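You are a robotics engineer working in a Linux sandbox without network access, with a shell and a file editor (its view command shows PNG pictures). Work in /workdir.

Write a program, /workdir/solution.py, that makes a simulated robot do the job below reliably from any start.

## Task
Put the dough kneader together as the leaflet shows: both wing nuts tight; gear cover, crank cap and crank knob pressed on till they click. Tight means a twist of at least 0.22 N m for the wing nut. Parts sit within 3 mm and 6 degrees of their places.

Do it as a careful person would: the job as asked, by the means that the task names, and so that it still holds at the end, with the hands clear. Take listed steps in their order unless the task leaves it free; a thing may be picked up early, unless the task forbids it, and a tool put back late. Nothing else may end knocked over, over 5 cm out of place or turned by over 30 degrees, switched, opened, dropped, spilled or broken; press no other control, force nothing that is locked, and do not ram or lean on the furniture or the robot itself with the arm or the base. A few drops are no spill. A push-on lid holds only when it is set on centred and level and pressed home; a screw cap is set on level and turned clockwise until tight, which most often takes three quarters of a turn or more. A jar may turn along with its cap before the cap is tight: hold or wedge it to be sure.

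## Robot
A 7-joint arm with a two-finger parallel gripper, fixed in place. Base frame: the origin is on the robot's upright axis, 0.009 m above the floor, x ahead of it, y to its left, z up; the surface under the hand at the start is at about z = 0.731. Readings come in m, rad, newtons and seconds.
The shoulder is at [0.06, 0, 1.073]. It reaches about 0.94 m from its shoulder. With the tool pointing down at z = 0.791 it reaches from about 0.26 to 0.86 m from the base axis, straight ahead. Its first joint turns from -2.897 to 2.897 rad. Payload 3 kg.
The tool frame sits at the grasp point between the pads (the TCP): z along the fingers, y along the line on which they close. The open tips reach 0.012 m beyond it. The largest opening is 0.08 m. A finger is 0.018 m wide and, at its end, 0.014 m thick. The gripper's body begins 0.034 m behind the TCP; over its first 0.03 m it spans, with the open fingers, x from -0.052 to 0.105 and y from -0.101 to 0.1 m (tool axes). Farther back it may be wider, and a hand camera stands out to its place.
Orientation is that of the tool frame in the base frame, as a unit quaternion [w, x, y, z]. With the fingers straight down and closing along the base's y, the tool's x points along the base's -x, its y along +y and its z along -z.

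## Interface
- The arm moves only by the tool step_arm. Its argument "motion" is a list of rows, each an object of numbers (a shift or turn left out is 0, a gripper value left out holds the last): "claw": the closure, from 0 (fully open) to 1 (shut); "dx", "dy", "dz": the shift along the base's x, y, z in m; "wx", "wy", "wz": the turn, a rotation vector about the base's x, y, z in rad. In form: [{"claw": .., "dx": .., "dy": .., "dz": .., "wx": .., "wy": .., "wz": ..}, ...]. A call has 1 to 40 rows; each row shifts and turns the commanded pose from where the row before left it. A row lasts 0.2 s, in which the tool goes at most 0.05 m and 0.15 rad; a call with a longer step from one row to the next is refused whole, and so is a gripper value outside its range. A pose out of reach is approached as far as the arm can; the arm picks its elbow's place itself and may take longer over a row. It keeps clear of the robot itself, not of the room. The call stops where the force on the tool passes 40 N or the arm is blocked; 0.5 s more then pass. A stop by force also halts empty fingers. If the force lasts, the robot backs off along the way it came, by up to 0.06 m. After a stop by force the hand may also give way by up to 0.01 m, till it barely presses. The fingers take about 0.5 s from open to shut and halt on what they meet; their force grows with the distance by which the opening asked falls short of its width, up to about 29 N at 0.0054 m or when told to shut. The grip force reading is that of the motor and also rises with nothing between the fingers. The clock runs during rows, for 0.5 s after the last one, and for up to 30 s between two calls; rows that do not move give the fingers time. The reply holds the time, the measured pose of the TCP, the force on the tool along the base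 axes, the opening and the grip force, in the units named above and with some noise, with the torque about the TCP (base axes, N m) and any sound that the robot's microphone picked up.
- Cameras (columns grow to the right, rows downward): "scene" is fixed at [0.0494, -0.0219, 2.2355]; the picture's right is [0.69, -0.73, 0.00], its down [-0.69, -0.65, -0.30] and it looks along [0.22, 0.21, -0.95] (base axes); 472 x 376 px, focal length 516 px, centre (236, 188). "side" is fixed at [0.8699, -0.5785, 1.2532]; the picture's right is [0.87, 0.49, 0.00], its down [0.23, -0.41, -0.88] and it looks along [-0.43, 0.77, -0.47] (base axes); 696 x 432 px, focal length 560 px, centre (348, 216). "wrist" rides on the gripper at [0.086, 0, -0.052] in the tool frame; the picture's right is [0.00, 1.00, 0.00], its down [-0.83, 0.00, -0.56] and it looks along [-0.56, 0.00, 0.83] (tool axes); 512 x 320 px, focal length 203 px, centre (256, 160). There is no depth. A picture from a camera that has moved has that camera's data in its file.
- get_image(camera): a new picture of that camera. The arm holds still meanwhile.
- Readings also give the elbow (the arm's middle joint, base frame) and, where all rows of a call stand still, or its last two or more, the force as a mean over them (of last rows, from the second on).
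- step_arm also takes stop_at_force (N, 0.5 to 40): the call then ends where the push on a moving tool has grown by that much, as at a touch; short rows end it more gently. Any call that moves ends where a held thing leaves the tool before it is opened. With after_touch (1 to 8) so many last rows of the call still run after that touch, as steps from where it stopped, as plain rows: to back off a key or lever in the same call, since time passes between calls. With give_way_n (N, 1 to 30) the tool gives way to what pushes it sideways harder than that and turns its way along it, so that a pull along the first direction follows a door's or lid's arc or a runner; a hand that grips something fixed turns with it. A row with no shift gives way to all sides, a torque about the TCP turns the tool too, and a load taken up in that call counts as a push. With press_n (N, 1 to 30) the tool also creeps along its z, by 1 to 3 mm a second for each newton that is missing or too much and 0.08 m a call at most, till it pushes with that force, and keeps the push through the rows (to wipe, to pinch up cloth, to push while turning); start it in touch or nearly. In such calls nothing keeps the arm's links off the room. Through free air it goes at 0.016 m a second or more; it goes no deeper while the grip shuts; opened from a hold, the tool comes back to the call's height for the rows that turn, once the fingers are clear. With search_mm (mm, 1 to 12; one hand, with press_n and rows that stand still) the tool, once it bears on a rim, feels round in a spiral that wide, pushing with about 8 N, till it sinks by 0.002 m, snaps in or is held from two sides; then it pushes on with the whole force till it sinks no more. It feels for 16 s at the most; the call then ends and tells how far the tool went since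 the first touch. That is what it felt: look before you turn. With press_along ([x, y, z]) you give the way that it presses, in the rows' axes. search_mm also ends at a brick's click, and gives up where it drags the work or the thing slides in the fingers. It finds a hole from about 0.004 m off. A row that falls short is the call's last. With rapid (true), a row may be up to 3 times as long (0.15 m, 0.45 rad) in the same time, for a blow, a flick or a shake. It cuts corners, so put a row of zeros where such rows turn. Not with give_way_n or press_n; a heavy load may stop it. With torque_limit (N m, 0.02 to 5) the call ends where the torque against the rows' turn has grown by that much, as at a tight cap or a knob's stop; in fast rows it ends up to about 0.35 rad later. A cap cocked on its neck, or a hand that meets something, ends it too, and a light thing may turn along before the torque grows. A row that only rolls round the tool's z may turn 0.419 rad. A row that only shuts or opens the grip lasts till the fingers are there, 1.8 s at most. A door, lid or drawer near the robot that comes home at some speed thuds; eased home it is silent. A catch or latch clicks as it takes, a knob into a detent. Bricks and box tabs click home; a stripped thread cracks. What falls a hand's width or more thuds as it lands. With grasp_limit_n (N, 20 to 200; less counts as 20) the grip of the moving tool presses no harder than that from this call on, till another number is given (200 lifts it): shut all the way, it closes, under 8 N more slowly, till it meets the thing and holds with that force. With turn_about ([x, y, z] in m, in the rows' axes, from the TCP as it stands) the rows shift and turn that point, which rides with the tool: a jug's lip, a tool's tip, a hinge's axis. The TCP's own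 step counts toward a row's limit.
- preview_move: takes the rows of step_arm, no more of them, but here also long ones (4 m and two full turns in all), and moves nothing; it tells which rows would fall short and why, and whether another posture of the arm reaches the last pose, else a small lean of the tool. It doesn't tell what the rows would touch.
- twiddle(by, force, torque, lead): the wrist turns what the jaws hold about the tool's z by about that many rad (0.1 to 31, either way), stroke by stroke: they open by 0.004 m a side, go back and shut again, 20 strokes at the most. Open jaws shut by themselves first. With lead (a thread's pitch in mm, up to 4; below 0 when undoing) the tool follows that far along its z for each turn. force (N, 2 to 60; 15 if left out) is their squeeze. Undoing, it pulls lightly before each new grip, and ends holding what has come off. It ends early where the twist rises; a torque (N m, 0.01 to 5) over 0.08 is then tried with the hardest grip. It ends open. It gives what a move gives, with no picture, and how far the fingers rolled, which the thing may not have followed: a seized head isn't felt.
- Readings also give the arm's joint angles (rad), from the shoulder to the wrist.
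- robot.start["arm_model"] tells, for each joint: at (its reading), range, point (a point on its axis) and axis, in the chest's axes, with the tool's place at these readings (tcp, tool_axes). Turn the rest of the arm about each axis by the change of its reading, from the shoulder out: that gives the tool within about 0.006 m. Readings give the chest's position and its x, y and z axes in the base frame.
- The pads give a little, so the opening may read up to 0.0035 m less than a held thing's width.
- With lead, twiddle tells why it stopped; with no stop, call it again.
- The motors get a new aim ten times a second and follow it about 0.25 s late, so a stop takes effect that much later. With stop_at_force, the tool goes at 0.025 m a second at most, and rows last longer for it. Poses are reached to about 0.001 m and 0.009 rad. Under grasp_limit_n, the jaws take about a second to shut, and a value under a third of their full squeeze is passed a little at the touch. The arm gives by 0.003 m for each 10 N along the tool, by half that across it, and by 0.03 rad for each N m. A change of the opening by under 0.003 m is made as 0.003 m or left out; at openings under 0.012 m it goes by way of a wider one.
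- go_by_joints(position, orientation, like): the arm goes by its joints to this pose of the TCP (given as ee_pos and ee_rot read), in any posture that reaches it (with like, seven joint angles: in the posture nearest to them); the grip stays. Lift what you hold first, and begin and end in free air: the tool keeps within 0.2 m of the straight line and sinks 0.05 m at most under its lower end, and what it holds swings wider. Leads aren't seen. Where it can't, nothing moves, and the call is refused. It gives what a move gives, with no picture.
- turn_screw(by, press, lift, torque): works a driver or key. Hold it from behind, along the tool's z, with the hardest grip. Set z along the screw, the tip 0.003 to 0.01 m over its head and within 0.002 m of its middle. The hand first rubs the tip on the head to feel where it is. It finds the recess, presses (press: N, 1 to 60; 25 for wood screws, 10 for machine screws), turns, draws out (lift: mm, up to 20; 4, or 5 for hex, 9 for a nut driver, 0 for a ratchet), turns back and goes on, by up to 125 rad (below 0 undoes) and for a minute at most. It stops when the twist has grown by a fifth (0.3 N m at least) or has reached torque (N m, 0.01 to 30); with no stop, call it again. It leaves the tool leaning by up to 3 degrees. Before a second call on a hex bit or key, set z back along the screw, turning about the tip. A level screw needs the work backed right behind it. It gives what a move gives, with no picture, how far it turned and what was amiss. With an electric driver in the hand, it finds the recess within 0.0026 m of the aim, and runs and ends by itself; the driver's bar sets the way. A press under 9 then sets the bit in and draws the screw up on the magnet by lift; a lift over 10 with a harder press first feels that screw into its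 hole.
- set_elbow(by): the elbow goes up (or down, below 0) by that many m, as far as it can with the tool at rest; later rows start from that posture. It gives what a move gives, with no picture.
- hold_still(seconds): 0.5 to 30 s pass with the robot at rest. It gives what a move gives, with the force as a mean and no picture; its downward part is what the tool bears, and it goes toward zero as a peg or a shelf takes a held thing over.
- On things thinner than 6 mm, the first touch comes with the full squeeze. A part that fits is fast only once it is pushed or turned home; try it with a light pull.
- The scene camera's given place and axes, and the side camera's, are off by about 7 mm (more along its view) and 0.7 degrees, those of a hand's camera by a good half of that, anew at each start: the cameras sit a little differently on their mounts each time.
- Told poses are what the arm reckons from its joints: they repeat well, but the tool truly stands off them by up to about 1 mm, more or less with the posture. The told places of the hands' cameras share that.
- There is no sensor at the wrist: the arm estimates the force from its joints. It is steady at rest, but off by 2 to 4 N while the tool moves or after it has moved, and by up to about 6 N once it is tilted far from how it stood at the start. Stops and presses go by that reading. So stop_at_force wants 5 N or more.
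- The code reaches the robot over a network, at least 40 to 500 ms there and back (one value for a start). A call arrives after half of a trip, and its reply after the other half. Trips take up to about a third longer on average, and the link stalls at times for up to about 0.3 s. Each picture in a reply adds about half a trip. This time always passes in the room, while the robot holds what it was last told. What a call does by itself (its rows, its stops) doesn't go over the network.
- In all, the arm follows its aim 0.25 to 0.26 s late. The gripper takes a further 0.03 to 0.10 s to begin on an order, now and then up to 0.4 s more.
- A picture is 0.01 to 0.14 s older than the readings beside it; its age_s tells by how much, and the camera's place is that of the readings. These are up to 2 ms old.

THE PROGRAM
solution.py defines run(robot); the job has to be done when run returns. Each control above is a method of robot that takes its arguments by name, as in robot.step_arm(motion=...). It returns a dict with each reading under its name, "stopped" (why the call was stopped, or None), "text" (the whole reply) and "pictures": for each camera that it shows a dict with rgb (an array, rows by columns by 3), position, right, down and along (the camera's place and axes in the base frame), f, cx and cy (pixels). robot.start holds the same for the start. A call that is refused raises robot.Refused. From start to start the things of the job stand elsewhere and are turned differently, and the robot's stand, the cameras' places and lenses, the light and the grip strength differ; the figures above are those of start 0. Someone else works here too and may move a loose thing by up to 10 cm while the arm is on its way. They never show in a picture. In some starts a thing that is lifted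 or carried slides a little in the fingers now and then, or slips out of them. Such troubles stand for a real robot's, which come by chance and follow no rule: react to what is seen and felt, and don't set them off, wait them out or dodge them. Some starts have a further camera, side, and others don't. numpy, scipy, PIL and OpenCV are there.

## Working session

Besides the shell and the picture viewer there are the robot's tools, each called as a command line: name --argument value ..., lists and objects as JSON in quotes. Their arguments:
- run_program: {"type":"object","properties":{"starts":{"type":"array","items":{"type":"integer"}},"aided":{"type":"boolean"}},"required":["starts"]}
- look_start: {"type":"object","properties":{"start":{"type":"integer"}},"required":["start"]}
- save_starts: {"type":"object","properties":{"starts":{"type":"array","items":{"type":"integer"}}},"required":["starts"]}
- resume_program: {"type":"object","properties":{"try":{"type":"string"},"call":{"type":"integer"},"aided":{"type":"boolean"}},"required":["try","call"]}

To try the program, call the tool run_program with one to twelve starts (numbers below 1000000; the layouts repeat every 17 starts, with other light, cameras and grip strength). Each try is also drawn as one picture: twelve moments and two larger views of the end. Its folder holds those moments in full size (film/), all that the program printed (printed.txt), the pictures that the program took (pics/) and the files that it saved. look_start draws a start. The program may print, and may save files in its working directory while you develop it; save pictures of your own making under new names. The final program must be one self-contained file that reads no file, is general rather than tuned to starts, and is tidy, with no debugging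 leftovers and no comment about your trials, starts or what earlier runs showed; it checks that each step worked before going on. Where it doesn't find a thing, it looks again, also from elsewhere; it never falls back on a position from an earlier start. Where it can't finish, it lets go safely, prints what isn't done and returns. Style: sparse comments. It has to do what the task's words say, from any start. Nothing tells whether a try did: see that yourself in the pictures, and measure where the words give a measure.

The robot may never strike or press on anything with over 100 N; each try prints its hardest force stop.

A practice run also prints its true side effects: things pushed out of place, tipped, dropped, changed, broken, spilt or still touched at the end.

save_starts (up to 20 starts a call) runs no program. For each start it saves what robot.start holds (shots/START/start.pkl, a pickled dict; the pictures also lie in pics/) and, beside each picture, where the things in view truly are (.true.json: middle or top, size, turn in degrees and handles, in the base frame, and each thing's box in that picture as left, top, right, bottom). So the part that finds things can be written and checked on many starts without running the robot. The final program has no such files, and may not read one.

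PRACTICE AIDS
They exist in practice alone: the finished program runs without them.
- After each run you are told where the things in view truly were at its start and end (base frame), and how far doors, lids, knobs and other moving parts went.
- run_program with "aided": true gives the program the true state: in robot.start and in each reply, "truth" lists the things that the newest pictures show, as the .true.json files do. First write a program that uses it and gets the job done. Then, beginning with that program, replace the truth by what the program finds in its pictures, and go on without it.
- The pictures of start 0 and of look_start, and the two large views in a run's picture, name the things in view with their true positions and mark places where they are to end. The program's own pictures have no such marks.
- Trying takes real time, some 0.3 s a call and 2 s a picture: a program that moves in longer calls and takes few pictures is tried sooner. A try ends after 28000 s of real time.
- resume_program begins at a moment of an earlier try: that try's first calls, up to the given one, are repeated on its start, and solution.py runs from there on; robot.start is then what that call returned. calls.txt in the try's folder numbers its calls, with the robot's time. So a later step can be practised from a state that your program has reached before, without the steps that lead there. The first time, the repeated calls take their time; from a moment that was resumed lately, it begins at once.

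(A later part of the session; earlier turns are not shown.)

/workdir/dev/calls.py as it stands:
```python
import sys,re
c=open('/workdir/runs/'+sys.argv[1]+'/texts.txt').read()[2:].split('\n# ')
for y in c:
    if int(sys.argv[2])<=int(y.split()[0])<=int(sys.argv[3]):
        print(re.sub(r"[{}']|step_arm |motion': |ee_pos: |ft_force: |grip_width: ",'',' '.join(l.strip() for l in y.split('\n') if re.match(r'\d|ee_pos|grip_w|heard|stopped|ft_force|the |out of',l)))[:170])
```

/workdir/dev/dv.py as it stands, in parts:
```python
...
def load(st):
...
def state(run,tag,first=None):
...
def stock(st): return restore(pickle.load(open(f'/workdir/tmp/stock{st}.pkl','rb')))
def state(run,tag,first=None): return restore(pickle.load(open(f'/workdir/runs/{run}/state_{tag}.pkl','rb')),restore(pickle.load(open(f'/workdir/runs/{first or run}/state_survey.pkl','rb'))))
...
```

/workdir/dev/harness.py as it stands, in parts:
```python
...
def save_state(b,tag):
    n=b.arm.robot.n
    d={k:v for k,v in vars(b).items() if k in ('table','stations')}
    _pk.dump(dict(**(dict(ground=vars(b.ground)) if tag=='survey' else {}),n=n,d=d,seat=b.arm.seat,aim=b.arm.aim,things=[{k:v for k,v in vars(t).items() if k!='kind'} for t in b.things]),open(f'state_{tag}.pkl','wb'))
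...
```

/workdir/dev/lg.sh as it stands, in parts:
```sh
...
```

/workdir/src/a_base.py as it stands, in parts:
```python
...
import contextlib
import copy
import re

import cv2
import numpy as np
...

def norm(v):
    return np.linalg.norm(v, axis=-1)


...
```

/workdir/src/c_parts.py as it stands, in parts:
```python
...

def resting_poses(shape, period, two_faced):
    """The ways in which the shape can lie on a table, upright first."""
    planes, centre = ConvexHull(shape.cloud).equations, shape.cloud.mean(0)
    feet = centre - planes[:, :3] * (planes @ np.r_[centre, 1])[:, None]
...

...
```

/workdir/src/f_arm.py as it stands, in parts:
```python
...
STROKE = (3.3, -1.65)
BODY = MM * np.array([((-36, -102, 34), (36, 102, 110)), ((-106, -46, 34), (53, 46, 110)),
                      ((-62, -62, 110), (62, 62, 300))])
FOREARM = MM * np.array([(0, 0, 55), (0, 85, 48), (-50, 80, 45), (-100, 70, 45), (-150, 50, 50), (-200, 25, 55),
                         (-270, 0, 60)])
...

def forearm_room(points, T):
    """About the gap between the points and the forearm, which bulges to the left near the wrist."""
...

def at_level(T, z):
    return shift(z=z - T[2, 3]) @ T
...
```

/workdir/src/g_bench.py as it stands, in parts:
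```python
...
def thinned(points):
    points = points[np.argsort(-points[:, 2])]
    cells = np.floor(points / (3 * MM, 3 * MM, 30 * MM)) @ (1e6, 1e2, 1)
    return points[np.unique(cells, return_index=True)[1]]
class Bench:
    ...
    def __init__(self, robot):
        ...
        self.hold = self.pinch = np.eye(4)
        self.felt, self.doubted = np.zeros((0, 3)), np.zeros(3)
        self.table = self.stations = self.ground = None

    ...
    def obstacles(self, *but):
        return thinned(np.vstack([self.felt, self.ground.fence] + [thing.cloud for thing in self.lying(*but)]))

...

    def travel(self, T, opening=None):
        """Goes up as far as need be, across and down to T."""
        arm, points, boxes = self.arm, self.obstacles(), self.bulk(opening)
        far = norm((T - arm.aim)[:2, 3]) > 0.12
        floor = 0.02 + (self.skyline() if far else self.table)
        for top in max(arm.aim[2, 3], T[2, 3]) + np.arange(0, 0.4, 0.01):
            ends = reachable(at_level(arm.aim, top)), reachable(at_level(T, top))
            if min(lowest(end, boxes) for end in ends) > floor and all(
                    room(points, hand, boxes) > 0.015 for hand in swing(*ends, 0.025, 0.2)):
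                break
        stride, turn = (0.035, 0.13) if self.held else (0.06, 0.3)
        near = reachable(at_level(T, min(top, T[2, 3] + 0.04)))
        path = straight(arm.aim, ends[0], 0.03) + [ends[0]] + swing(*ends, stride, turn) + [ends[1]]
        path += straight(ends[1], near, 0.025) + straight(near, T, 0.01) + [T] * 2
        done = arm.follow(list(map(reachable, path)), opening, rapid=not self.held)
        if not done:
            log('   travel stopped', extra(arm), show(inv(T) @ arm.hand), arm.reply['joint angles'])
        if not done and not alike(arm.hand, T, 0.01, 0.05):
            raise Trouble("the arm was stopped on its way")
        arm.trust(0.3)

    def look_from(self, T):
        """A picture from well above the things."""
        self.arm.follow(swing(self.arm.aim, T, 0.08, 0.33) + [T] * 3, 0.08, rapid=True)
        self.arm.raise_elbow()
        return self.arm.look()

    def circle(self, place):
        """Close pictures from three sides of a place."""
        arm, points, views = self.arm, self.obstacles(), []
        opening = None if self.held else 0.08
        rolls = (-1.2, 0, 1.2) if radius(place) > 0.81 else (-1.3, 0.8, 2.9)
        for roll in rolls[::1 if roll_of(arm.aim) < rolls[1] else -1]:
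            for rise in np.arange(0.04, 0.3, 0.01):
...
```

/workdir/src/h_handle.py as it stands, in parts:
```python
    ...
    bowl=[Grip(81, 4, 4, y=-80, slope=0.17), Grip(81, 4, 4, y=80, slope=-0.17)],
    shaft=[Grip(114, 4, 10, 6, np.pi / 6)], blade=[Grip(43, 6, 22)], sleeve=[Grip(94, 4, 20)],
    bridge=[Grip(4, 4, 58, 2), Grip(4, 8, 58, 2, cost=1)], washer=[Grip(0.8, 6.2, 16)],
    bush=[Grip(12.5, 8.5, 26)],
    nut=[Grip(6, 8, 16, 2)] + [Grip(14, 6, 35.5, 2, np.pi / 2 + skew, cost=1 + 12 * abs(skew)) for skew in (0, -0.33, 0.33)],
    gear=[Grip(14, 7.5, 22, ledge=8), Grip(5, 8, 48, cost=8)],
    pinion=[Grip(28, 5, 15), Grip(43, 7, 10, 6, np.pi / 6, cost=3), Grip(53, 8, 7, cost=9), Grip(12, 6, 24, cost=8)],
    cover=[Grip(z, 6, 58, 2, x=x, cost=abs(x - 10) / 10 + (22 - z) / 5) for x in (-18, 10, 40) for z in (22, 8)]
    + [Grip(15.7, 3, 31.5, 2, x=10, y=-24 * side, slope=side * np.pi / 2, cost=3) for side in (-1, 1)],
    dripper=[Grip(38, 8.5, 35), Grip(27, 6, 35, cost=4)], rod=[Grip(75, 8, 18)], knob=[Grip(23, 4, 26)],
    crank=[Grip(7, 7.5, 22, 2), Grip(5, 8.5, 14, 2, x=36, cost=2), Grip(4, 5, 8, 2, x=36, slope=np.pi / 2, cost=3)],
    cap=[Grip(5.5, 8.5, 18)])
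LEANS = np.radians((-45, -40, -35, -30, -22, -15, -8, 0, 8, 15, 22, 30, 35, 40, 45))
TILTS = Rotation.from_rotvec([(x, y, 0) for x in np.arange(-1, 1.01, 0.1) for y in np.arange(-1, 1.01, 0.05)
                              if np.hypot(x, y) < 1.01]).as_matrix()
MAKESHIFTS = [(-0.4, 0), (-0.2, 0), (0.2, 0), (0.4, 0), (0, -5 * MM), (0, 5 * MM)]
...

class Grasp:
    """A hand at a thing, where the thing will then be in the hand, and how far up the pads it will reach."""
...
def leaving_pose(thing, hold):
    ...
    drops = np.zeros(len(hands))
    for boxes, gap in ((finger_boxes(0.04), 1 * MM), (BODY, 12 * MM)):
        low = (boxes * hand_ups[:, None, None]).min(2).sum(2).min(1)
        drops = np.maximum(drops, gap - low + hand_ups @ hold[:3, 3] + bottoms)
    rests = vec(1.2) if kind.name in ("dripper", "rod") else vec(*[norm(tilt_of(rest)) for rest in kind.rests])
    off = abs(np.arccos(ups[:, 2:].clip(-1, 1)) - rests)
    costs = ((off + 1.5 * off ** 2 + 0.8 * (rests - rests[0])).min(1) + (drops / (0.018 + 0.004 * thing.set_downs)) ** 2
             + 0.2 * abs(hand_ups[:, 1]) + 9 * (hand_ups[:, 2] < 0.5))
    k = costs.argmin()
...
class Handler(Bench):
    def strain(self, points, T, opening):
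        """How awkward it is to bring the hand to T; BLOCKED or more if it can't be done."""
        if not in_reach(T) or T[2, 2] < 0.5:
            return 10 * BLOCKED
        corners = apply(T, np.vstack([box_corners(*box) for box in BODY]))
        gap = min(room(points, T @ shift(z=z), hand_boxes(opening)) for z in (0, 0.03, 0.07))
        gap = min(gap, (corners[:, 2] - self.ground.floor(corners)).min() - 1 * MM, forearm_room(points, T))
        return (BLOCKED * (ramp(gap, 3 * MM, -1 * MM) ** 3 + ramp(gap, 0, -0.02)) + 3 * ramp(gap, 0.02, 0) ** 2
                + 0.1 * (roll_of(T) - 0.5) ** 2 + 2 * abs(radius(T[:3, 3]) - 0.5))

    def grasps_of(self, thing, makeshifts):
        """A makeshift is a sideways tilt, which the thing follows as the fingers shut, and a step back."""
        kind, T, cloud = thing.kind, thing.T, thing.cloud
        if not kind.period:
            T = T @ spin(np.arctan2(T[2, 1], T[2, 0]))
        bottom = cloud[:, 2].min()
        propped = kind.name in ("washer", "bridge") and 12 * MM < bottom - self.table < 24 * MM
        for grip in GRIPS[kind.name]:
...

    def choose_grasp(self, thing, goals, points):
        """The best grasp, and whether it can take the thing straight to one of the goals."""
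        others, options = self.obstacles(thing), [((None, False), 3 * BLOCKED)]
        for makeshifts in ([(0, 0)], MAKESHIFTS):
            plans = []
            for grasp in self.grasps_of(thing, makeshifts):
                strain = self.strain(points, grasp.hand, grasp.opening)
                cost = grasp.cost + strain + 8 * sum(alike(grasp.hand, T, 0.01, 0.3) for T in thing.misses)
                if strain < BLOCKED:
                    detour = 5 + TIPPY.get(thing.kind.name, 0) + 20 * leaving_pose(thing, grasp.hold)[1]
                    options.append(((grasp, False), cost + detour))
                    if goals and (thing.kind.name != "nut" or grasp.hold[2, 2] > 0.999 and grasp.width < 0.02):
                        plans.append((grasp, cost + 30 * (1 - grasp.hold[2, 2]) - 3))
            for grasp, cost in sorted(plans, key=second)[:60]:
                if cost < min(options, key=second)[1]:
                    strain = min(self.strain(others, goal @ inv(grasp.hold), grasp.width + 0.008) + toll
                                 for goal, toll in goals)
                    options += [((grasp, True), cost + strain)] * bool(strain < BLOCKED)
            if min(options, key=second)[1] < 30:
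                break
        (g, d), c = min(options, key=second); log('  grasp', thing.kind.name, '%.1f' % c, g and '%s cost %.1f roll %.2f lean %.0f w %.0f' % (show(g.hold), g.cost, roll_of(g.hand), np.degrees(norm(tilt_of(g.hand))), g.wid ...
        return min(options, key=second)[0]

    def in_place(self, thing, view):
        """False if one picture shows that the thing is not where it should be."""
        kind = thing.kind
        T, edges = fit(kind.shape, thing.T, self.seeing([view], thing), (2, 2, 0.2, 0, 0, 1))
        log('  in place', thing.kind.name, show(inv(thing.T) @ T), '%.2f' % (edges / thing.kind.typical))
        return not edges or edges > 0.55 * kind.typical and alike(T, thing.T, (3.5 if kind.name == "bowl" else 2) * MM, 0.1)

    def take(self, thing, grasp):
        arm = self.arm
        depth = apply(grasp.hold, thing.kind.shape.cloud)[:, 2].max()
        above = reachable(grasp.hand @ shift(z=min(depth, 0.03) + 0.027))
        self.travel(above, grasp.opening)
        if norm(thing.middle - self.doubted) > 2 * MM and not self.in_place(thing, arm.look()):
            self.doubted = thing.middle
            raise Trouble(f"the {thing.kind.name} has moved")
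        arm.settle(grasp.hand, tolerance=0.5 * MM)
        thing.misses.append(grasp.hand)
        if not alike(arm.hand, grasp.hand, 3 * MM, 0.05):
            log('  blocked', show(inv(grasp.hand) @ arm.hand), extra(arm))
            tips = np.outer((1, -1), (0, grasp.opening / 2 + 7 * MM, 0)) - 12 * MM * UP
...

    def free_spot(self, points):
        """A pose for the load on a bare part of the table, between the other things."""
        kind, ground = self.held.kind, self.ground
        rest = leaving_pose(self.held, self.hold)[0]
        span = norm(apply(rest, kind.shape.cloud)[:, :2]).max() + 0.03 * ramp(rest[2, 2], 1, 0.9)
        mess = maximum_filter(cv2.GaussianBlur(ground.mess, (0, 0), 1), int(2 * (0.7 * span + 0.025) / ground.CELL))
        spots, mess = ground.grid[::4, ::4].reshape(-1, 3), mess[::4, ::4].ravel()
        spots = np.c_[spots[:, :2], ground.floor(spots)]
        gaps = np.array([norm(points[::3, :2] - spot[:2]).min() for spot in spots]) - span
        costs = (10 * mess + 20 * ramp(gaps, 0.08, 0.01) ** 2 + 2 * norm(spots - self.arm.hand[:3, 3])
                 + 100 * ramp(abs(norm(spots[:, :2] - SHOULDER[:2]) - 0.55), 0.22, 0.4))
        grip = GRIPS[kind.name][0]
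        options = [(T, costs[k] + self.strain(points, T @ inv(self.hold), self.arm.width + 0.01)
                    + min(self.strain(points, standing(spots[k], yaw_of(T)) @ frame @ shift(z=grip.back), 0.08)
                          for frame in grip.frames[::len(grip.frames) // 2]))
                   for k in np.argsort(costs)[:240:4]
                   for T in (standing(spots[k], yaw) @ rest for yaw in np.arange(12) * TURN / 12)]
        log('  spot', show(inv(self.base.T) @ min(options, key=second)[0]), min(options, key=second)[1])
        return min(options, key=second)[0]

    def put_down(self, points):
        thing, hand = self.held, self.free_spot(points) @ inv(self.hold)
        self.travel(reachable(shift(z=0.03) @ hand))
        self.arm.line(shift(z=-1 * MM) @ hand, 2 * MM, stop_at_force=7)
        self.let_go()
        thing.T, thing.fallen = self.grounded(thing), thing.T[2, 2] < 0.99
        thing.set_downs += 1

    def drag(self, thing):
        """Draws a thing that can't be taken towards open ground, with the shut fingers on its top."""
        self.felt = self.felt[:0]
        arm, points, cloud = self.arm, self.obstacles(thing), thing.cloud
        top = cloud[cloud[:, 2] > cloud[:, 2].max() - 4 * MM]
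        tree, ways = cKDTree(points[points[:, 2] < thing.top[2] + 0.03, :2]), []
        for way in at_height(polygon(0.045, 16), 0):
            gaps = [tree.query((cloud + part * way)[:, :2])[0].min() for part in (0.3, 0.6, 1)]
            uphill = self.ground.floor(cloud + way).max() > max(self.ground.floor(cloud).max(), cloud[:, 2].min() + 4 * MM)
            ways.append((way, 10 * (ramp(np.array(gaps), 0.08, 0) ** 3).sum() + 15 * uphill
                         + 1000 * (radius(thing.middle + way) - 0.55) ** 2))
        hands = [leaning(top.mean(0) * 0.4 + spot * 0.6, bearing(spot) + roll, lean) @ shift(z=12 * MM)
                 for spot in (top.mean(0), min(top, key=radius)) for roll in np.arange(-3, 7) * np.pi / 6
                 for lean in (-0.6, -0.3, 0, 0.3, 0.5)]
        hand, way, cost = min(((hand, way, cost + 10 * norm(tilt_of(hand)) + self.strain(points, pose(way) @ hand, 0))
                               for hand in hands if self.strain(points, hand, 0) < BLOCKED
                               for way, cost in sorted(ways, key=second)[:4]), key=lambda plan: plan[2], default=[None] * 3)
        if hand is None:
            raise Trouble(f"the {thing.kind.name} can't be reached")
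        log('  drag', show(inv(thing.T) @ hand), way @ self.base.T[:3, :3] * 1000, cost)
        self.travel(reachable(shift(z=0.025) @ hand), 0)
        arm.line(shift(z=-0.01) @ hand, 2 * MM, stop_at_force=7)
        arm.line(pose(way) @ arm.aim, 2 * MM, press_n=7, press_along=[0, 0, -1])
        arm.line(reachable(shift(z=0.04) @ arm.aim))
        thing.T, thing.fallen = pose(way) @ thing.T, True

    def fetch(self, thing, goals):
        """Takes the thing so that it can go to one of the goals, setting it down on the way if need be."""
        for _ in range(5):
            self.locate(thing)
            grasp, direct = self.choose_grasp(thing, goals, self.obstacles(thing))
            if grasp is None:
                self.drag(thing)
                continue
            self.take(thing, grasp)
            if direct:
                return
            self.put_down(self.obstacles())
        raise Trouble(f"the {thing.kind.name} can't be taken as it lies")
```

```bash
cd /workdir && python3 dev/calls.py 026_start25 209 217 | cut -c1-150; W=150 dev/lg.sh 026_start25 'STEP . washer' 40 'review base\|review bridge\|in place\|keyed\|closeup\|track' | head -30; for r in runs/026_*; do awk -v r=$(basename $r) '/^STEP/{s=$3} s=="washer"&&/blocked|rescan/{print r, substr($0,1,70)}' $r/log.txt; done | sed 's/  */ /g' | grep -v start25
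```

```text
209 set_elbow by: 0.3 [0.4394, 0.1879, 0.8255] [0.3, -1.1, 0.2] 0.0799 out of reach, approached as far as the arm can: row 1
210 16, rapid: True [0.438, 0.1905, 0.7833] [0.8, -1.2, 1.2] 0.0299
211 get_image camera: wrist
212 7, stop_at_force: 12 [0.4393, 0.1889, 0.7677] [0.7, -1.3, 0.5] 0.0299
213 6, press_n: 5, press_along: [0, 0, -1] [0.4396, 0.1887, 0.7661] [0.2, -2.2, 5.5] 0.0298
214 1 [0.4397, 0.189, 0.7662] [0.3, -1.0, 3.6] 0.0138
215 9 [0.4391, 0.1888, 0.7677] [-0.5, -0.2, 2.5] 0.0 stopped in row 3: the force on the tool passed its limit at 60 N (the readings are from after the
216 5 [0.4388, 0.1884, 0.8075] [0.7, -0.6, -0.2] 0.0
217 6 [0.439, 0.1889, 0.9453] [1.3, -0.2, 1.0] 0.0
STEP 0 washer
 grasp washer 3.0 [0.11 -0. -6.99] yaw -42.5 tilt [0. -8.] cost 3.5 roll 0.39 lean 8 w 16 True
 closed 10.0 0.0146 [0. -0.8 0.5] [0.16 -0.27 -0.08] yaw 0.0 tilt [-0. -0.1]
 SOUND 161 heard: thud
TROUBLE DROP heard: thud
 searched washer [('[186.38 -128.33 8.99] yaw 49.3', '1.20')]
 rescan washer [186.83 -128.37 8.29] yaw 47.3 1.18 [1.18 1.18]
 grasp washer 25.0 [0. 0. -13.] yaw 169.1 cost 25.6 roll 3.01 lean 0 w 16 True
 blocked [0.15 -0.08 6.45] yaw 0.1 tilt [-0. -0.2] stop 5 changed by as much as was asked; the commanded pose now lies on the row's line, as far along
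TROUBLE something is in the way of the fingers 
 rescan washer [186.78 -128.26 8.22] yaw 39.9 1.20 [1.2 1.2]
 grasp washer 26.7 [-0. 0. -13.] yaw -77.8 cost 25.6 roll 0.90 lean 0 w 16 True
 blocked [0.48 -0.12 6.69] yaw -0.1 tilt [-0.3 0.2] stop 5 changed by as much as was asked; the commanded pose now lies on the row's line, as far alon
TROUBLE something is in the way of the fingers 
 rescan washer [186.8 -128.2 8.27] yaw 41.6 1.20 [1.2 1.2]
 grasp washer 26.1 [0. -0. -13.] yaw 20.6 cost 25.6 roll -0.78 lean 0 w 16 True
 blocked [0.25 0.72 6.34] yaw -0.1 tilt [0.1 0. ] stop 5 changed by as much as was asked; the commanded pose now lies on the row's line, as far along 
TROUBLE something is in the way of the fingers 
 rescan washer [186.92 -128.37 8.32] yaw 40.6 1.20 [1.2 1.2]
 grasp washer 34.4 [1.12 0. -14.19] yaw -112.1 tilt [0. -8.] cost 31.7 roll 1.51 lean 8 w 16 True
 closed 0.2 0.0138 [0.3 -1. 3.6] [0.39 -0.75 -1.77] yaw -0.2 tilt [-0.1 -0.1]
TROUBLE the part slipped out of the fingers stop 3 passed its limit at 60 N (the readings are from after the stop); the commanded pose is now the meas
 searched washer [('[186.51 -127.98 8.01] yaw 28.7', '1.21')]
 rescan washer [186.67 -128.09 8.06] yaw 38.0 1.18 [1.18 1.18]
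 grasp washer 25.3 [0. 0. -13.05] yaw 155.7 cost 25.9 roll 3.08 lean 0 w 16 True
 blocked [0.55 0.28 6.52] yaw 0.1 tilt [-0.1 -0.1] stop 4 passed its limit at 40 N (the readings are from after the stop); the commanded pose is now t
TROUBLE something is in the way of the fingers 
026_start18 rescan washer [ 183.92 -128.07 7.9 ] yaw 59.7 tilt [ 0. -0.] 1.18
026_start18 blocked [-0.45 -0.27 6.48] yaw -0.0 tilt [-0.1 0. ] stopped in row
026_start18 rescan washer [ 183.96 -128.14 7.83] yaw 59.3 tilt [ 0. -0.] 1.18
026_start21 rescan washer [ 242.8 -115.16 8.39] yaw 68.8 tilt [0. 0.] 1.16 [
026_start23 rescan washer [ 196.77 -115.76 8.28] yaw 56.0 tilt [ 0. -0.] 1.16
026_start23 blocked [-0.28 0.16 7.5 ] yaw 0.0 tilt [-0.2 -0.2] stopped in row 
026_start23 rescan washer [ 196.88 -115.81 8.31] yaw 54.8 tilt [ 0. -0.] 1.17
026_start23 blocked [0.24 0.72 6.97] yaw 0.2 tilt [-0.2 -0.2] stopped in row 6: 
026_start23 rescan washer [ 196.83 -115.9 8.2 ] yaw 54.9 tilt [0. 0.] 1.15 [
026_start24 rescan washer [ 187.13 -120.32 7.99] yaw 12.8 tilt [ 0. -0.] 1.20
026_start24 blocked [-0.57 0.23 6.31] yaw 0.2 tilt [-0.2 -0. ] stopped in row 
026_start24 rescan washer [ 187. -120.35 8.12] yaw 6.5 tilt [ 0. -0.] 1.21 
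026_start26 rescan washer [ 186.48 -128.66 8.79] yaw 42.0 tilt [0. 0.] 1.19 [
026_start26 blocked [ 0.26 -0.04 6.91] yaw -0.2 tilt [-0.2 0.1] stopped in row
026_start26 rescan washer [ 186.32 -128.57 8.56] yaw 59.6 tilt [ 0. -0.] 1.15
026_start26 blocked [-0.25 0.24 7.37] yaw -0.1 tilt [-0. 0.1] stopped in row
026_start26 rescan washer [ 186.39 -128.76 8.46] yaw 67.3 tilt [ 0. -0.] 1.16
026_start27 rescan washer [ 177.2 -128.26 8.05] yaw 49.2 tilt [ 0. -0.] 1.16
026_start27 blocked [ 0.45 -0.06 6.53] yaw -0.2 tilt [0. 0.1] stopped in row 6
026_start27 rescan washer [ 177.26 -128.11 8.08] yaw 39.5 tilt [ 0. -0.] 1.16
```

```bash
cd /workdir && python3 dev/pm.py 2 1.3 026_start25:208 211 && python3 - <<'E'
exec(open('/workdir/dev/dv.py').read())
ims=[]
for r in ['026_start30','026_start17','026_start25','026_start22','025_start9','025_start15']:
    b=state(r,'survey');g=b.ground
    im=np.dstack([g.boards*160,np.clip(g.mess*200,0,255),g.foreign*200]).astype(np.uint8)
    for t in b.lying():
        c=np.round(apply(inv(g.frame),t.cloud)[:,1::-1]/g.CELL).astype(int).clip(0,np.array(im.shape[:2])-1);im[c[:,0],c[:,1]]=255
    ims.append(im[::-1].copy())
mont(ims,3,'tmp/b.png',1.1,['']*6)
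E
```

```text
(no output)
```

View /workdir/tmp/a.png

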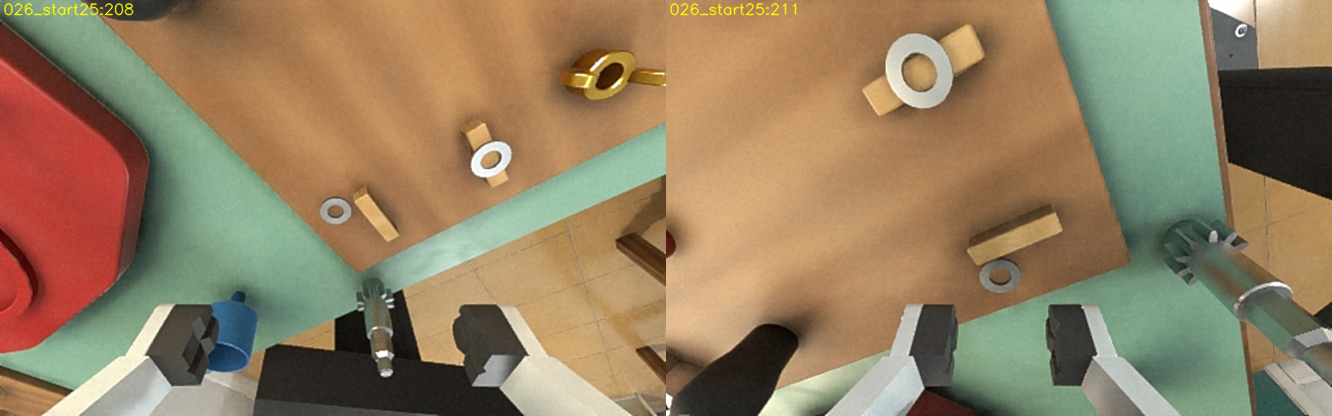

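View /workdir/tmp/b.png

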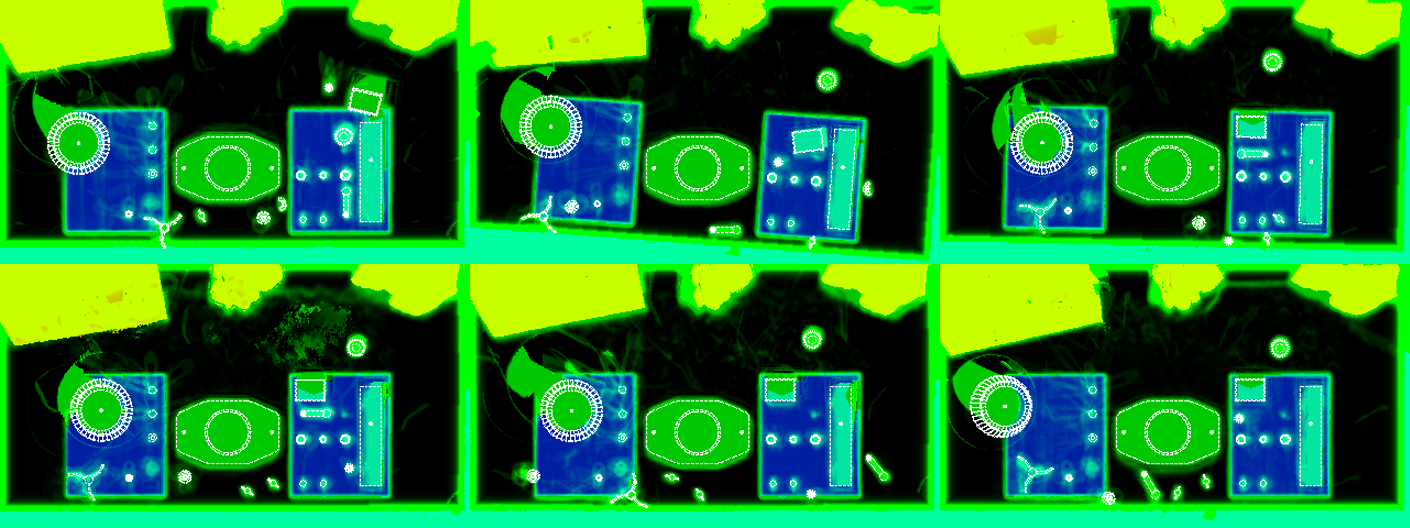

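```bash
cd /workdir && ls runs/025_start12/film | tail -5; python3 -c "
import cv2,glob
f=sorted(glob.glob('runs/025_start12/film/*'))
im=cv2.imread(f[-1]);print(im.shape)
cv2.imwrite('tmp/a.png',cv2.resize(im,None,fx=1400/im.shape[1],fy=1400/im.shape[1],interpolation=cv2.INTER_CUBIC))"
```

```text
07_956s.png
08_1187s.png
09_1466s.png
10_1719s.png
11_2042s.png
(400, 640, 3)
```

View /workdir/tmp/a.png

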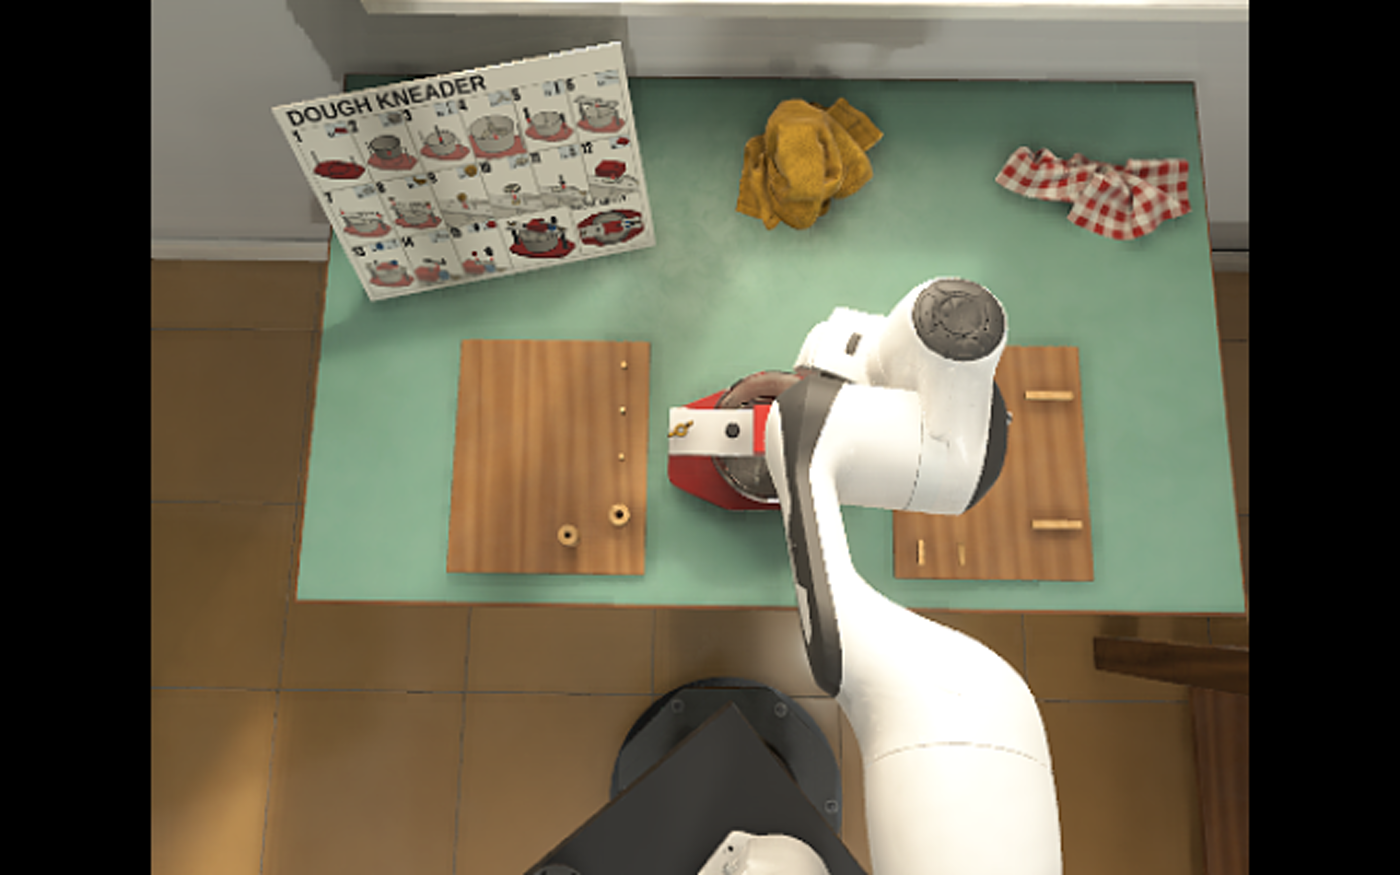

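```bash
cd /workdir && cp -r src bak/src_027 && cat dev/sub.py && cat > tmp/e1.py <<'E'
import sys;sys.path.insert(0,'dev')
from sub import sub
def between(path,a,b,new):
    s=open(path).read();i=s.index(a);j=s.index(b,i) if b else len(s);open(path,'w').write(s[:i]+new+s[j:])
between('src/f_arm.py','BODY = MM','FOREARM = ','''BODY = MM * np.array([((-25, -103, 34), (25, 103, 60)), ((-34, -104, 60), (34, 104, 125)),
                      ((25, -20, 41), (53, 20, 86)), ((-72, -8, 68), (-34, 8, 100)),
                      ((-96, -18, 47), (-70, 18, 85)), ((-109, -18, 56), (-96, 18, 85)),
                      ((-47, -91, 107), (47, 47, 150)), ((-55, -55, 150), (55, 55, 300))])
BODY_CORNERS = np.vstack([box_corners(*box) for box in BODY])
''')
between('src/f_arm.py','def forearm_room','def at_level','''class Forearm:
    """About where the forearm is for a hand at T, with the elbow up. It bulges along the wrist's hinge."""

    def __init__(self, T):
        flange, down = apply(T, UP * 0.207), -T[:3, 2]
        left, ahead = heading(bearing(flange) + np.pi / 2), unit(flange - SHOULDER)
        for _ in range(3):
            hinge = np.cross(ahead, down)
            self.bend = hinge @ left
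            hinge = unit(hinge + left * max(0.1 - self.bend, 0))
            crook = unit(np.cross(down, hinge))
            wrist = flange - 0.088 * crook
            span = norm(wrist - SHOULDER)
            spread = np.arccos(np.clip((0.393 ** 2 + span ** 2 - 0.327 ** 2) / (2 * 0.393 * span), -1, 1))
            pitch = np.arcsin((SHOULDER - wrist)[2] / span) + spread + 0.21
            ahead = heading(bearing(wrist)) * np.cos(pitch) - UP * np.sin(pitch)
        self.roll = 0.785 + wrap(-np.arctan2(crook @ T[:3, 1], crook @ T[:3, 0]) - 0.785)
        self.balls = wrist + FOREARM[:, :2] @ (ahead, hinge)

    def room(self, points, floor):
        high = points[points[:, 2] > self.balls[:, 2].min() - 0.08]
        gaps = norm(high[:, None] - self.balls).min(0, initial=1)
        return (np.minimum(gaps, self.balls[:, 2] - floor) - FOREARM[:, 2]).min()


''')
sub('src/a_base.py',('import copy\n','import copy\nimport functools\nimport itertools\n'),
('''def norm(v):''','''def cheapest(options, extra):
    """The (option, cost) that is best once extra(option), which is slow to work out, is added."""
    best = None, np.inf
    for option, cost in sorted(options, key=second):
        if cost < best[1]:
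            best = min(best, (option, cost + extra(option)), key=second)
    return best


def norm(v):'''))
sub('src/c_parts.py',('''

def resting_poses''','''PEG = Shape(9).lathe((3.5, 0), (3.5, 22))
PROPS = dict(sleeve=PEG, shaft=PEG, pinion=PEG, washer=Shape(9).prism(rectangle(-3, 3, 15), -8, 0),
             dripper=Shape(9).lathe((12, 0), (12, 15)), rod=Shape(9).lathe((12, 0), (12, 45)),
             bridge=Shape(9).prism(rectangle(-80, -70, 28), -12, 0).prism(rectangle(70, 80, 28), -12, 0))


def resting_poses'''))
sub('src/g_bench.py',('(3 * MM, 3 * MM, 30 * MM)) @ (1e6, 1e2, 1)','(3 * MM, 3 * MM, 8 * MM)) @ (1e7, 1e3, 1)'),
('''        self.felt, self.doubted = np.zeros((0, 3)), np.zeros(3)
''','''        self.felt, self.props, self.doubted = np.zeros((0, 3)), [], np.zeros(3)
'''),
('''        return thinned(np.vstack([self.felt, self.ground.fence] + [thing.cloud for thing in self.lying(*but)]))''',
'''        clouds = [thing.cloud for thing in self.lying(*but)]
        return thinned(np.vstack([self.felt, self.ground.fence] + self.props + clouds))'''),
('''                    self.locate(thing)

    def take_stock''','''                    self.locate(thing)
        self.note_props()

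    def note_props(self):
        """The pegs and bars on which parts stand stay behind on the boards."""
        for thing in self.lying():
            if thing.kind.name in PROPS and thing.T[2, 3] > self.table + 5 * MM and thing.T[2, 2] > 0.98:
                yaw = yaw_of(thing.T if thing.kind.period else self.base.T)
                self.props.append(apply(standing(thing.T[:3, 3], yaw), PROPS[thing.kind.name].cloud))

    def take_stock'''))
between('src/g_bench.py','    def travel(','    def look_from','''    def travel(self, T, opening=None):
        """Goes up as far as need be, across and down to T; by touch where the way down is tight."""
        arm, points, boxes = self.arm, self.obstacles(), self.bulk(opening)

        def clear(hand, boxes=BODY):
            return (min(room(points, hand, boxes), Forearm(hand).room(points, self.table + 0.06)) > 0.015
                    and lowest(hand, BODY) > self.table + 0.06)

        far = norm((T - arm.aim)[:2, 3]) > 0.12
        floor = 0.02 + (self.skyline() if far else self.table)
        for top in max(arm.aim[2, 3], T[2, 3]) + np.arange(0, 0.4, 0.01):
            ends = reachable(at_level(arm.aim, top)), reachable(at_level(T, top))
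            if (min(lowest(end, boxes) for end in ends) > floor
                    and all(clear(hand, boxes) for hand in swing(*ends, 0.025, 0.2))):
                break
        stride, turn = (0.035, 0.13) if self.held else (0.06, 0.3)
        low = [ends[1], *itertools.takewhile(clear, straight(ends[1], T, 0.01))][-1]
        near = reachable(at_level(T, min(top, low[2, 3] + 0.04)))
        path = straight(arm.aim, ends[0], 0.03) + [ends[0]] + swing(*ends, stride, turn) + [ends[1]]
        path += straight(ends[1], near, 0.025) + straight(near, low, 0.01) + [low] * 2
        done = arm.follow(list(map(reachable, path)), opening, rapid=not self.held)
        if done and T[2, 2] < 0.9:
            arm.raise_elbow()
        if done and not alike(low, T, 1 * MM, 0.01):
            log('   tight', show(inv(T) @ low))
            done = arm.line(T, 4 * MM, stop_at_force=12)
        if not done:
            log('   travel stopped', extra(arm), show(inv(T) @ arm.hand), arm.reply['joint angles'])
        if not done and not alike(arm.hand, T, 0.01, 0.05):
            raise Trouble("the arm was stopped on its way")
        arm.trust(0.3)

''')
sub('src/h_handle.py',
('''    bush=[Grip(12.5, 8.5, 26)],''','''    bush=[Grip(12.5, 8.5, 26), Grip(8, 6, 16, slope=np.pi / 2, cost=4)],'''),
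('''    pinion=[Grip(28, 5, 15), Grip(43, 7, 10, 6, np.pi / 6, cost=3), Grip(53, 8, 7, cost=9), Grip(12, 6, 24, cost=8)],''',
'''    pinion=[Grip(28, 5, 15), Grip(31, 8, 15, cost=1), Grip(43, 7, 10, 6, np.pi / 6, cost=3), Grip(53, 8, 7, cost=12),
            Grip(12, 6, 24, cost=8), Grip(28.5, 7, 57, slope=np.pi / 2, cost=8)],'''),
(''' rod=[Grip(75, 8, 18)], knob=[Grip(23, 4, 26)],''',''' rod=[Grip(75, 8, 18), Grip(45, 8, 8, cost=8)],
    knob=[Grip(23, 4, 26), Grip(17, 6, 34, slope=np.pi / 2, cost=4)],'''),
('''shaft=[Grip(114, 4, 10, 6, np.pi / 6)], blade=[Grip(43, 6, 22)], sleeve=[Grip(94, 4, 20)],''',
'''shaft=[Grip(114, 4, 10, 6, np.pi / 6), Grip(55, 7, 10, 6, np.pi / 6, cost=8), Grip(16, 6, 22, cost=12)],
    blade=[Grip(43, 6, 22)], sleeve=[Grip(94, 4, 20), Grip(55, 6, 20, cost=8), Grip(15, 6, 20, cost=12)],'''),
('''    cap=[Grip(5.5, 8.5, 18)])''','''    cap=[Grip(5.5, 8.5, 18), Grip(6, 7, 12, slope=np.pi / 2, cost=4)])'''),
('''TILTS = Rotation.from_rotvec([(x, y, 0) for x in np.arange(-1, 1.01, 0.1) for y in np.arange(-1, 1.01, 0.05)
                              if np.hypot(x, y) < 1.01]).as_matrix()''',
'''TILTS = Rotation.from_rotvec([(x, y, 0) for x in np.arange(-1, 1.01, 0.1) for y in np.arange(-1.25, 1.26, 0.05)
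                              if np.hypot(x, y) < 1.26]).as_matrix()
FLATTEST = 0.3'''),
('(BODY, 12 * MM)','(BODY, 5 * MM)'),
('''    rests = vec(1.2) if kind.name in ("dripper", "rod") else vec(*[norm(tilt_of(rest)) for rest in kind.rests])
''','''    rests = vec(*[norm(tilt_of(rest)) for rest in kind.rests[kind.name in ("dripper", "rod"):]])
'''),
('''    costs = ((off + 1.5 * off ** 2 + 0.8 * (rests - rests[0])).min(1) + (drops / (0.018 + 0.004 * thing.set_downs)) ** 2
             + 0.2 * abs(hand_ups[:, 1]) + 9 * (hand_ups[:, 2] < 0.5))''',
'''    costs = ((0.6 * off + 1.5 * off ** 2 + (0.9 + 0.2 * thing.set_downs) * (rests - rests.min())).min(1)
             + (drops / 0.035) ** 2 + 0.2 * abs(hand_ups[:, 1]) + 9 * (hand_ups[:, 2] < FLATTEST))'''))
between('src/h_handle.py','    def strain(','    def grasps_of','''    def strain(self, points, T, opening):
        """How awkward it is to bring the hand to T; BLOCKED or more if it can't be done."""
        if not in_reach(T) or T[2, 2] < FLATTEST:
            return 10 * BLOCKED
        corners, above = apply(T, BODY_CORNERS), T @ shift(z=0.045)
        gap = (corners[:, 2] - self.ground.floor(corners)).min() - 1 * MM
        for hand in [T, T @ shift(z=0.02)] + [shift(z=z) @ above for z in (0, 0.04, 0.08)]:
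            gap = min(gap, room(points, hand, hand_boxes(opening)))
            if gap < -1 * MM:
                return BLOCKED * (1 + ramp(gap, 0, -0.02))
        forearm = Forearm(T)
        gap = min(gap, forearm.room(points, self.table + 0.02) / 2)
        kink = ramp(T[2, 2], 0.99, 0.92) * max(ramp(forearm.bend, 0.3, -0.05), ramp(abs(forearm.roll - 0.785), 2.55, 2.9))
        return (BLOCKED * (ramp(gap, 3 * MM, -1 * MM) ** 3 + kink ** 2) + 3 * ramp(gap, 0.02, 0) ** 2
                + 0.1 * (roll_of(T) - 0.5) ** 2 + 2 * abs(radius(T[:3, 3]) - 0.5))

''')
between('src/h_handle.py','    def choose_grasp(','    def in_place','''    def choose_grasp(self, thing, goals, points):
        """The best grasp, and whether it can take the thing straight to one of the goals."""
        others, name, best = self.obstacles(thing), thing.kind.name, ((None, False), 3 * BLOCKED)

        @functools.cache
        def taking(grasp):
            if room(points, grasp.hand, finger_boxes(grasp.width)) < -1 * MM:
                return np.inf
            return barred(self.strain(points, grasp.hand, grasp.opening))

        def effort(plan):
            grasp, direct = plan
            if taking(grasp) == np.inf:
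                return np.inf
            if not direct:
                return taking(grasp) + 20 * leaving_pose(thing, grasp.hold)[1]
            placing = cheapest(goals, lambda goal: self.strain(others, goal @ inv(grasp.hold), grasp.width + 0.008))
            return taking(grasp) + barred(placing[1])

        for makeshifts in ([(0, 0)], MAKESHIFTS):
            plans = []
            for grasp in self.grasps_of(thing, makeshifts):
                cost = grasp.cost + 8 * sum(alike(grasp.hand, T, 0.01, 0.3) for T in thing.misses)
                plans.append(((grasp, False), cost + 5 + TIPPY.get(name, 0)))
                if grasp.hold[2, 2] > FLATTEST and (name != "nut" or grasp.hold[2, 2] > 0.999 and grasp.width < 0.02):
                    plans.append(((grasp, True), cost + 30 * (1 - grasp.hold[2, 2]) - 3))
            best = min(best, cheapest(plans, effort), key=second)
            if best[1] < 30:
                break
        (g, d), c = best; log('  grasp', thing.kind.name, '%.1f' % c, g and '%s cost %.1f roll %.2f lean %.0f w %.0f' % (show(g.hold), g.cost, roll_of(g.hand), np.degrees(norm(tilt_of(g.hand))), g.width * 1000), d)
        return best[0]

''')
sub('src/h_handle.py',('''class Grasp:''','''def barred(strain):
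    return strain if strain < BLOCKED else np.inf


class Grasp:'''),
('''        self.travel(above, grasp.opening)
        if norm''','''        thing.misses.append(grasp.hand)
        self.travel(above, grasp.opening)
        if norm'''),
('''        arm.settle(grasp.hand, tolerance=0.5 * MM)
        thing.misses.append(grasp.hand)
''','''        arm.settle(grasp.hand, tolerance=0.5 * MM)
'''),
('''            self.doubted = thing.middle
''','''            self.doubted, thing.misses = thing.middle, []
'''))
between('src/h_handle.py','    def free_spot(','    def put_down','''    def free_spot(self, points):
        """A pose for the load on a bare part of the table, where it can be taken again."""
        kind, ground = self.held.kind, self.ground
        rest = leaving_pose(self.held, self.hold)[0]
        cloud, grip = apply(rest, kind.shape.cloud), GRIPS[kind.name][0]
        span = norm(cloud[:, :2]).max() + 0.03 * ramp(rest[2, 2], 1, 0.9) + cloud[:, 2].min()
        mess = maximum_filter(cv2.GaussianBlur(ground.mess, (0, 0), 1), int(2 * (0.7 * span + 0.025) / ground.CELL))
        spots, mess = ground.grid[::8, ::8].reshape(-1, 3), mess[::8, ::8].ravel()
        spots = np.c_[spots[:, :2], ground.floor(spots)]
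        gaps = cKDTree(points[:, :2]).query(spots[:, :2])[0] - span
        costs = (10 * mess + 20 * ramp(gaps, 0.08, 0.01) ** 2 + 2 * norm(spots - self.arm.hand[:3, 3])
                 + 100 * ramp(abs(norm(spots[:, :2] - SHOULDER[:2]) - 0.55), 0.22, 0.4))

        def effort(T):
            leaving = self.strain(points, T @ inv(self.hold), self.arm.width + 0.01)
            if leaving >= BLOCKED:
                return 3 * leaving
            spot = apply(T, kind.middle)
            spot[2] = ground.floor(spot)
            hands = [leaning(spot + 0.02 * UP, np.arctan2(T[1, 2], T[0, 2]) + np.pi, 0.52)] if rest[2, 2] < 0.7 else [
                standing(spot, yaw_of(T)) @ frame @ shift(z=grip.back) for frame in grip.frames[::len(grip.frames) // 2]]
            return leaving + min(BLOCKED / 2, *(self.strain(points, hand, 0.08) for hand in hands))

        T, cost = cheapest([(standing(spots[k], yaw) @ rest, costs[k])
                            for k in np.argsort(costs)[:250] for yaw in np.arange(12) * TURN / 12], effort)
        log('  spot', show(inv(self.base.T) @ T), '%.1f' % cost, 'hand lean %.0f' % np.degrees(norm(tilt_of(T @ inv(self.hold)))))
        return T

''')
between('src/h_handle.py','    def drag(','    def fetch','''    def drag(self, thing):
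        """Draws a thing that can't be taken towards open ground, with the shut fingers on its top."""
        self.felt = self.felt[:0]
        arm, points, cloud, floor = self.arm, self.obstacles(thing), thing.cloud, self.ground.floor
        tree, ways, plans = cKDTree(points[points[:, 2] < thing.top[2] + 0.03, :2]), [], []
        for way in at_height(polygon(0.04, 16), 0):
            gaps = vec(*[tree.query((cloud + part * way)[:, :2])[0].min() for part in (0.3, 0.6, 1)])
            uphill = floor(cloud + way).max() > max(floor(cloud).max(), cloud[:, 2].min() + 4 * MM)
            ways.append((way, 10 * (ramp(gaps, 0.08, 0) ** 3).sum() + 15 * uphill
                         + 1000 * (radius(thing.middle + way) - 0.55) ** 2))
        rim = (min(cloud, key=radius) - thing.top) * (1, 1, 0)
        for share, roll, lean in itertools.product((0, 0.25, 0.45), np.arange(-6, 14) * np.pi / 12,
                                                   (-0.75, -0.6, -0.3, 0, 0.3, 0.6)):
            edge = leaning(thing.top + share * rim, bearing(thing.top) + roll, lean)
            plans += [((edge @ shift(np.sign(lean) * 9 * MM, 0, 12 * MM), way), cost + 10 * abs(lean) + 20 * share)
                      for way, cost in sorted(ways, key=second)[:4]]
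        plan, cost = cheapest(plans, lambda plan: barred(max(self.strain(points, pose(part * plan[1]) @ plan[0], 0)
                                                             for part in (0, 1))))
        if plan is None:
            raise Trouble(f"the {thing.kind.name} can't be reached")
        hand, way = plan
        log('  drag', show(inv(thing.T) @ hand), way @ self.base.T[:3, :3] * 1000, '%.1f' % cost, 'roll %.2f' % roll_of(hand), Forearm(pose(way) @ hand).room(points, 0))
        self.travel(reachable(shift(z=0.025) @ hand), 0)
        arm.follow(straight(arm.aim, hand, 2 * MM) + straight(hand, shift(z=-0.014) @ hand, 2 * MM), stop_at_force=7)
        arm.line(pose(way) @ arm.aim, 2 * MM, press_n=7, press_along=[0, 0, -1])
        arm.line(reachable(shift(z=0.04) @ arm.aim))
        thing.T, thing.fallen = pose(way) @ thing.T, True

''')
E
python3 tmp/e1.py && cat >> dev/sub.py <<'E'
def between(path,a,b,new):
    s=open(path).read();i=s.index(a);j=s.index(b,i) if b else len(s);open(path,'w').write(s[:i]+new+s[j:])
E
sed -i "s/if k in ('table','stations')/if k in ('table','stations','props')/" dev/harness.py
cat > tmp/k3.py <<'E'
exec(open('/workdir/dev/dv.py').read())
D=pickle.load(open('tmp/kin.pkl','rb'))
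E=np.array([(Forearm(H).roll+q[6],roll_of(H)+q[6]) for r,n,H,q,F in D]);print(np.percentile(abs(E),(50,90,97,100),axis=0))
b=stock(0);print(len(b.obstacles()));P=b.obstacles();H=standing(b.base.T[:3,3]+.2*UP,1)
t=time.time();[b.strain(P,H,.03) for _ in range(100)];print((time.time()-t)*10,'ms')
t=time.time();[Forearm(H) for _ in range(100)];print((time.time()-t)*10,'ms')
for k in KINDS.values(): print(k.name,np.degrees([norm(tilt_of(r)) for r in k.rests]).round())
E
python3 tmp/k3.py; ls tmp/stock*
```

```text
def sub(p,*pairs):
    s=open(p).read()
    for a,b in pairs:
        assert s.count(a)==1,(p,a,s.count(a))
        s=s.replace(a,b)
    open(p,'w').write(s)
[[0.08 0.31]
 [0.4  0.89]
 [0.66 1.32]
 [1.12 2.21]]
7155
2.153289318084717 ms
0.2059030532836914 ms
base [  0.  97. 124. 180.]
bridge [  0. 173. 140. 140. 160. 160.]
bowl [  0.  80. 180.]
cover [  0.  90.  90. 180.  90.  90.]
sleeve [ 0. 90.]
dripper [  0.  89.  52. 180.]
blade [  0. 146. 123. 148.  90. 180.]
crank [  0. 101. 101. 167. 162.]
gear [  0. 180.]
knob [  0.  80. 180.]
bush [  0.  67.  90. 180.]
cap [  0.  90. 130. 180.]
nut [  0. 127. 127. 111. 111.  92.  92. 180.]
rod [ 0. 86.]
shaft [ 0. 93.]
pinion [  0. 102.]
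washer [0.]
tmp/stock0.pkl
tmp/stock1.pkl
tmp/stock11.pkl
tmp/stock12.pkl
tmp/stock13.pkl
tmp/stock15.pkl
tmp/stock2.pkl
tmp/stock3.pkl
tmp/stock5.pkl
tmp/stock6.pkl
tmp/stock7.pkl
tmp/stock8.pkl
```

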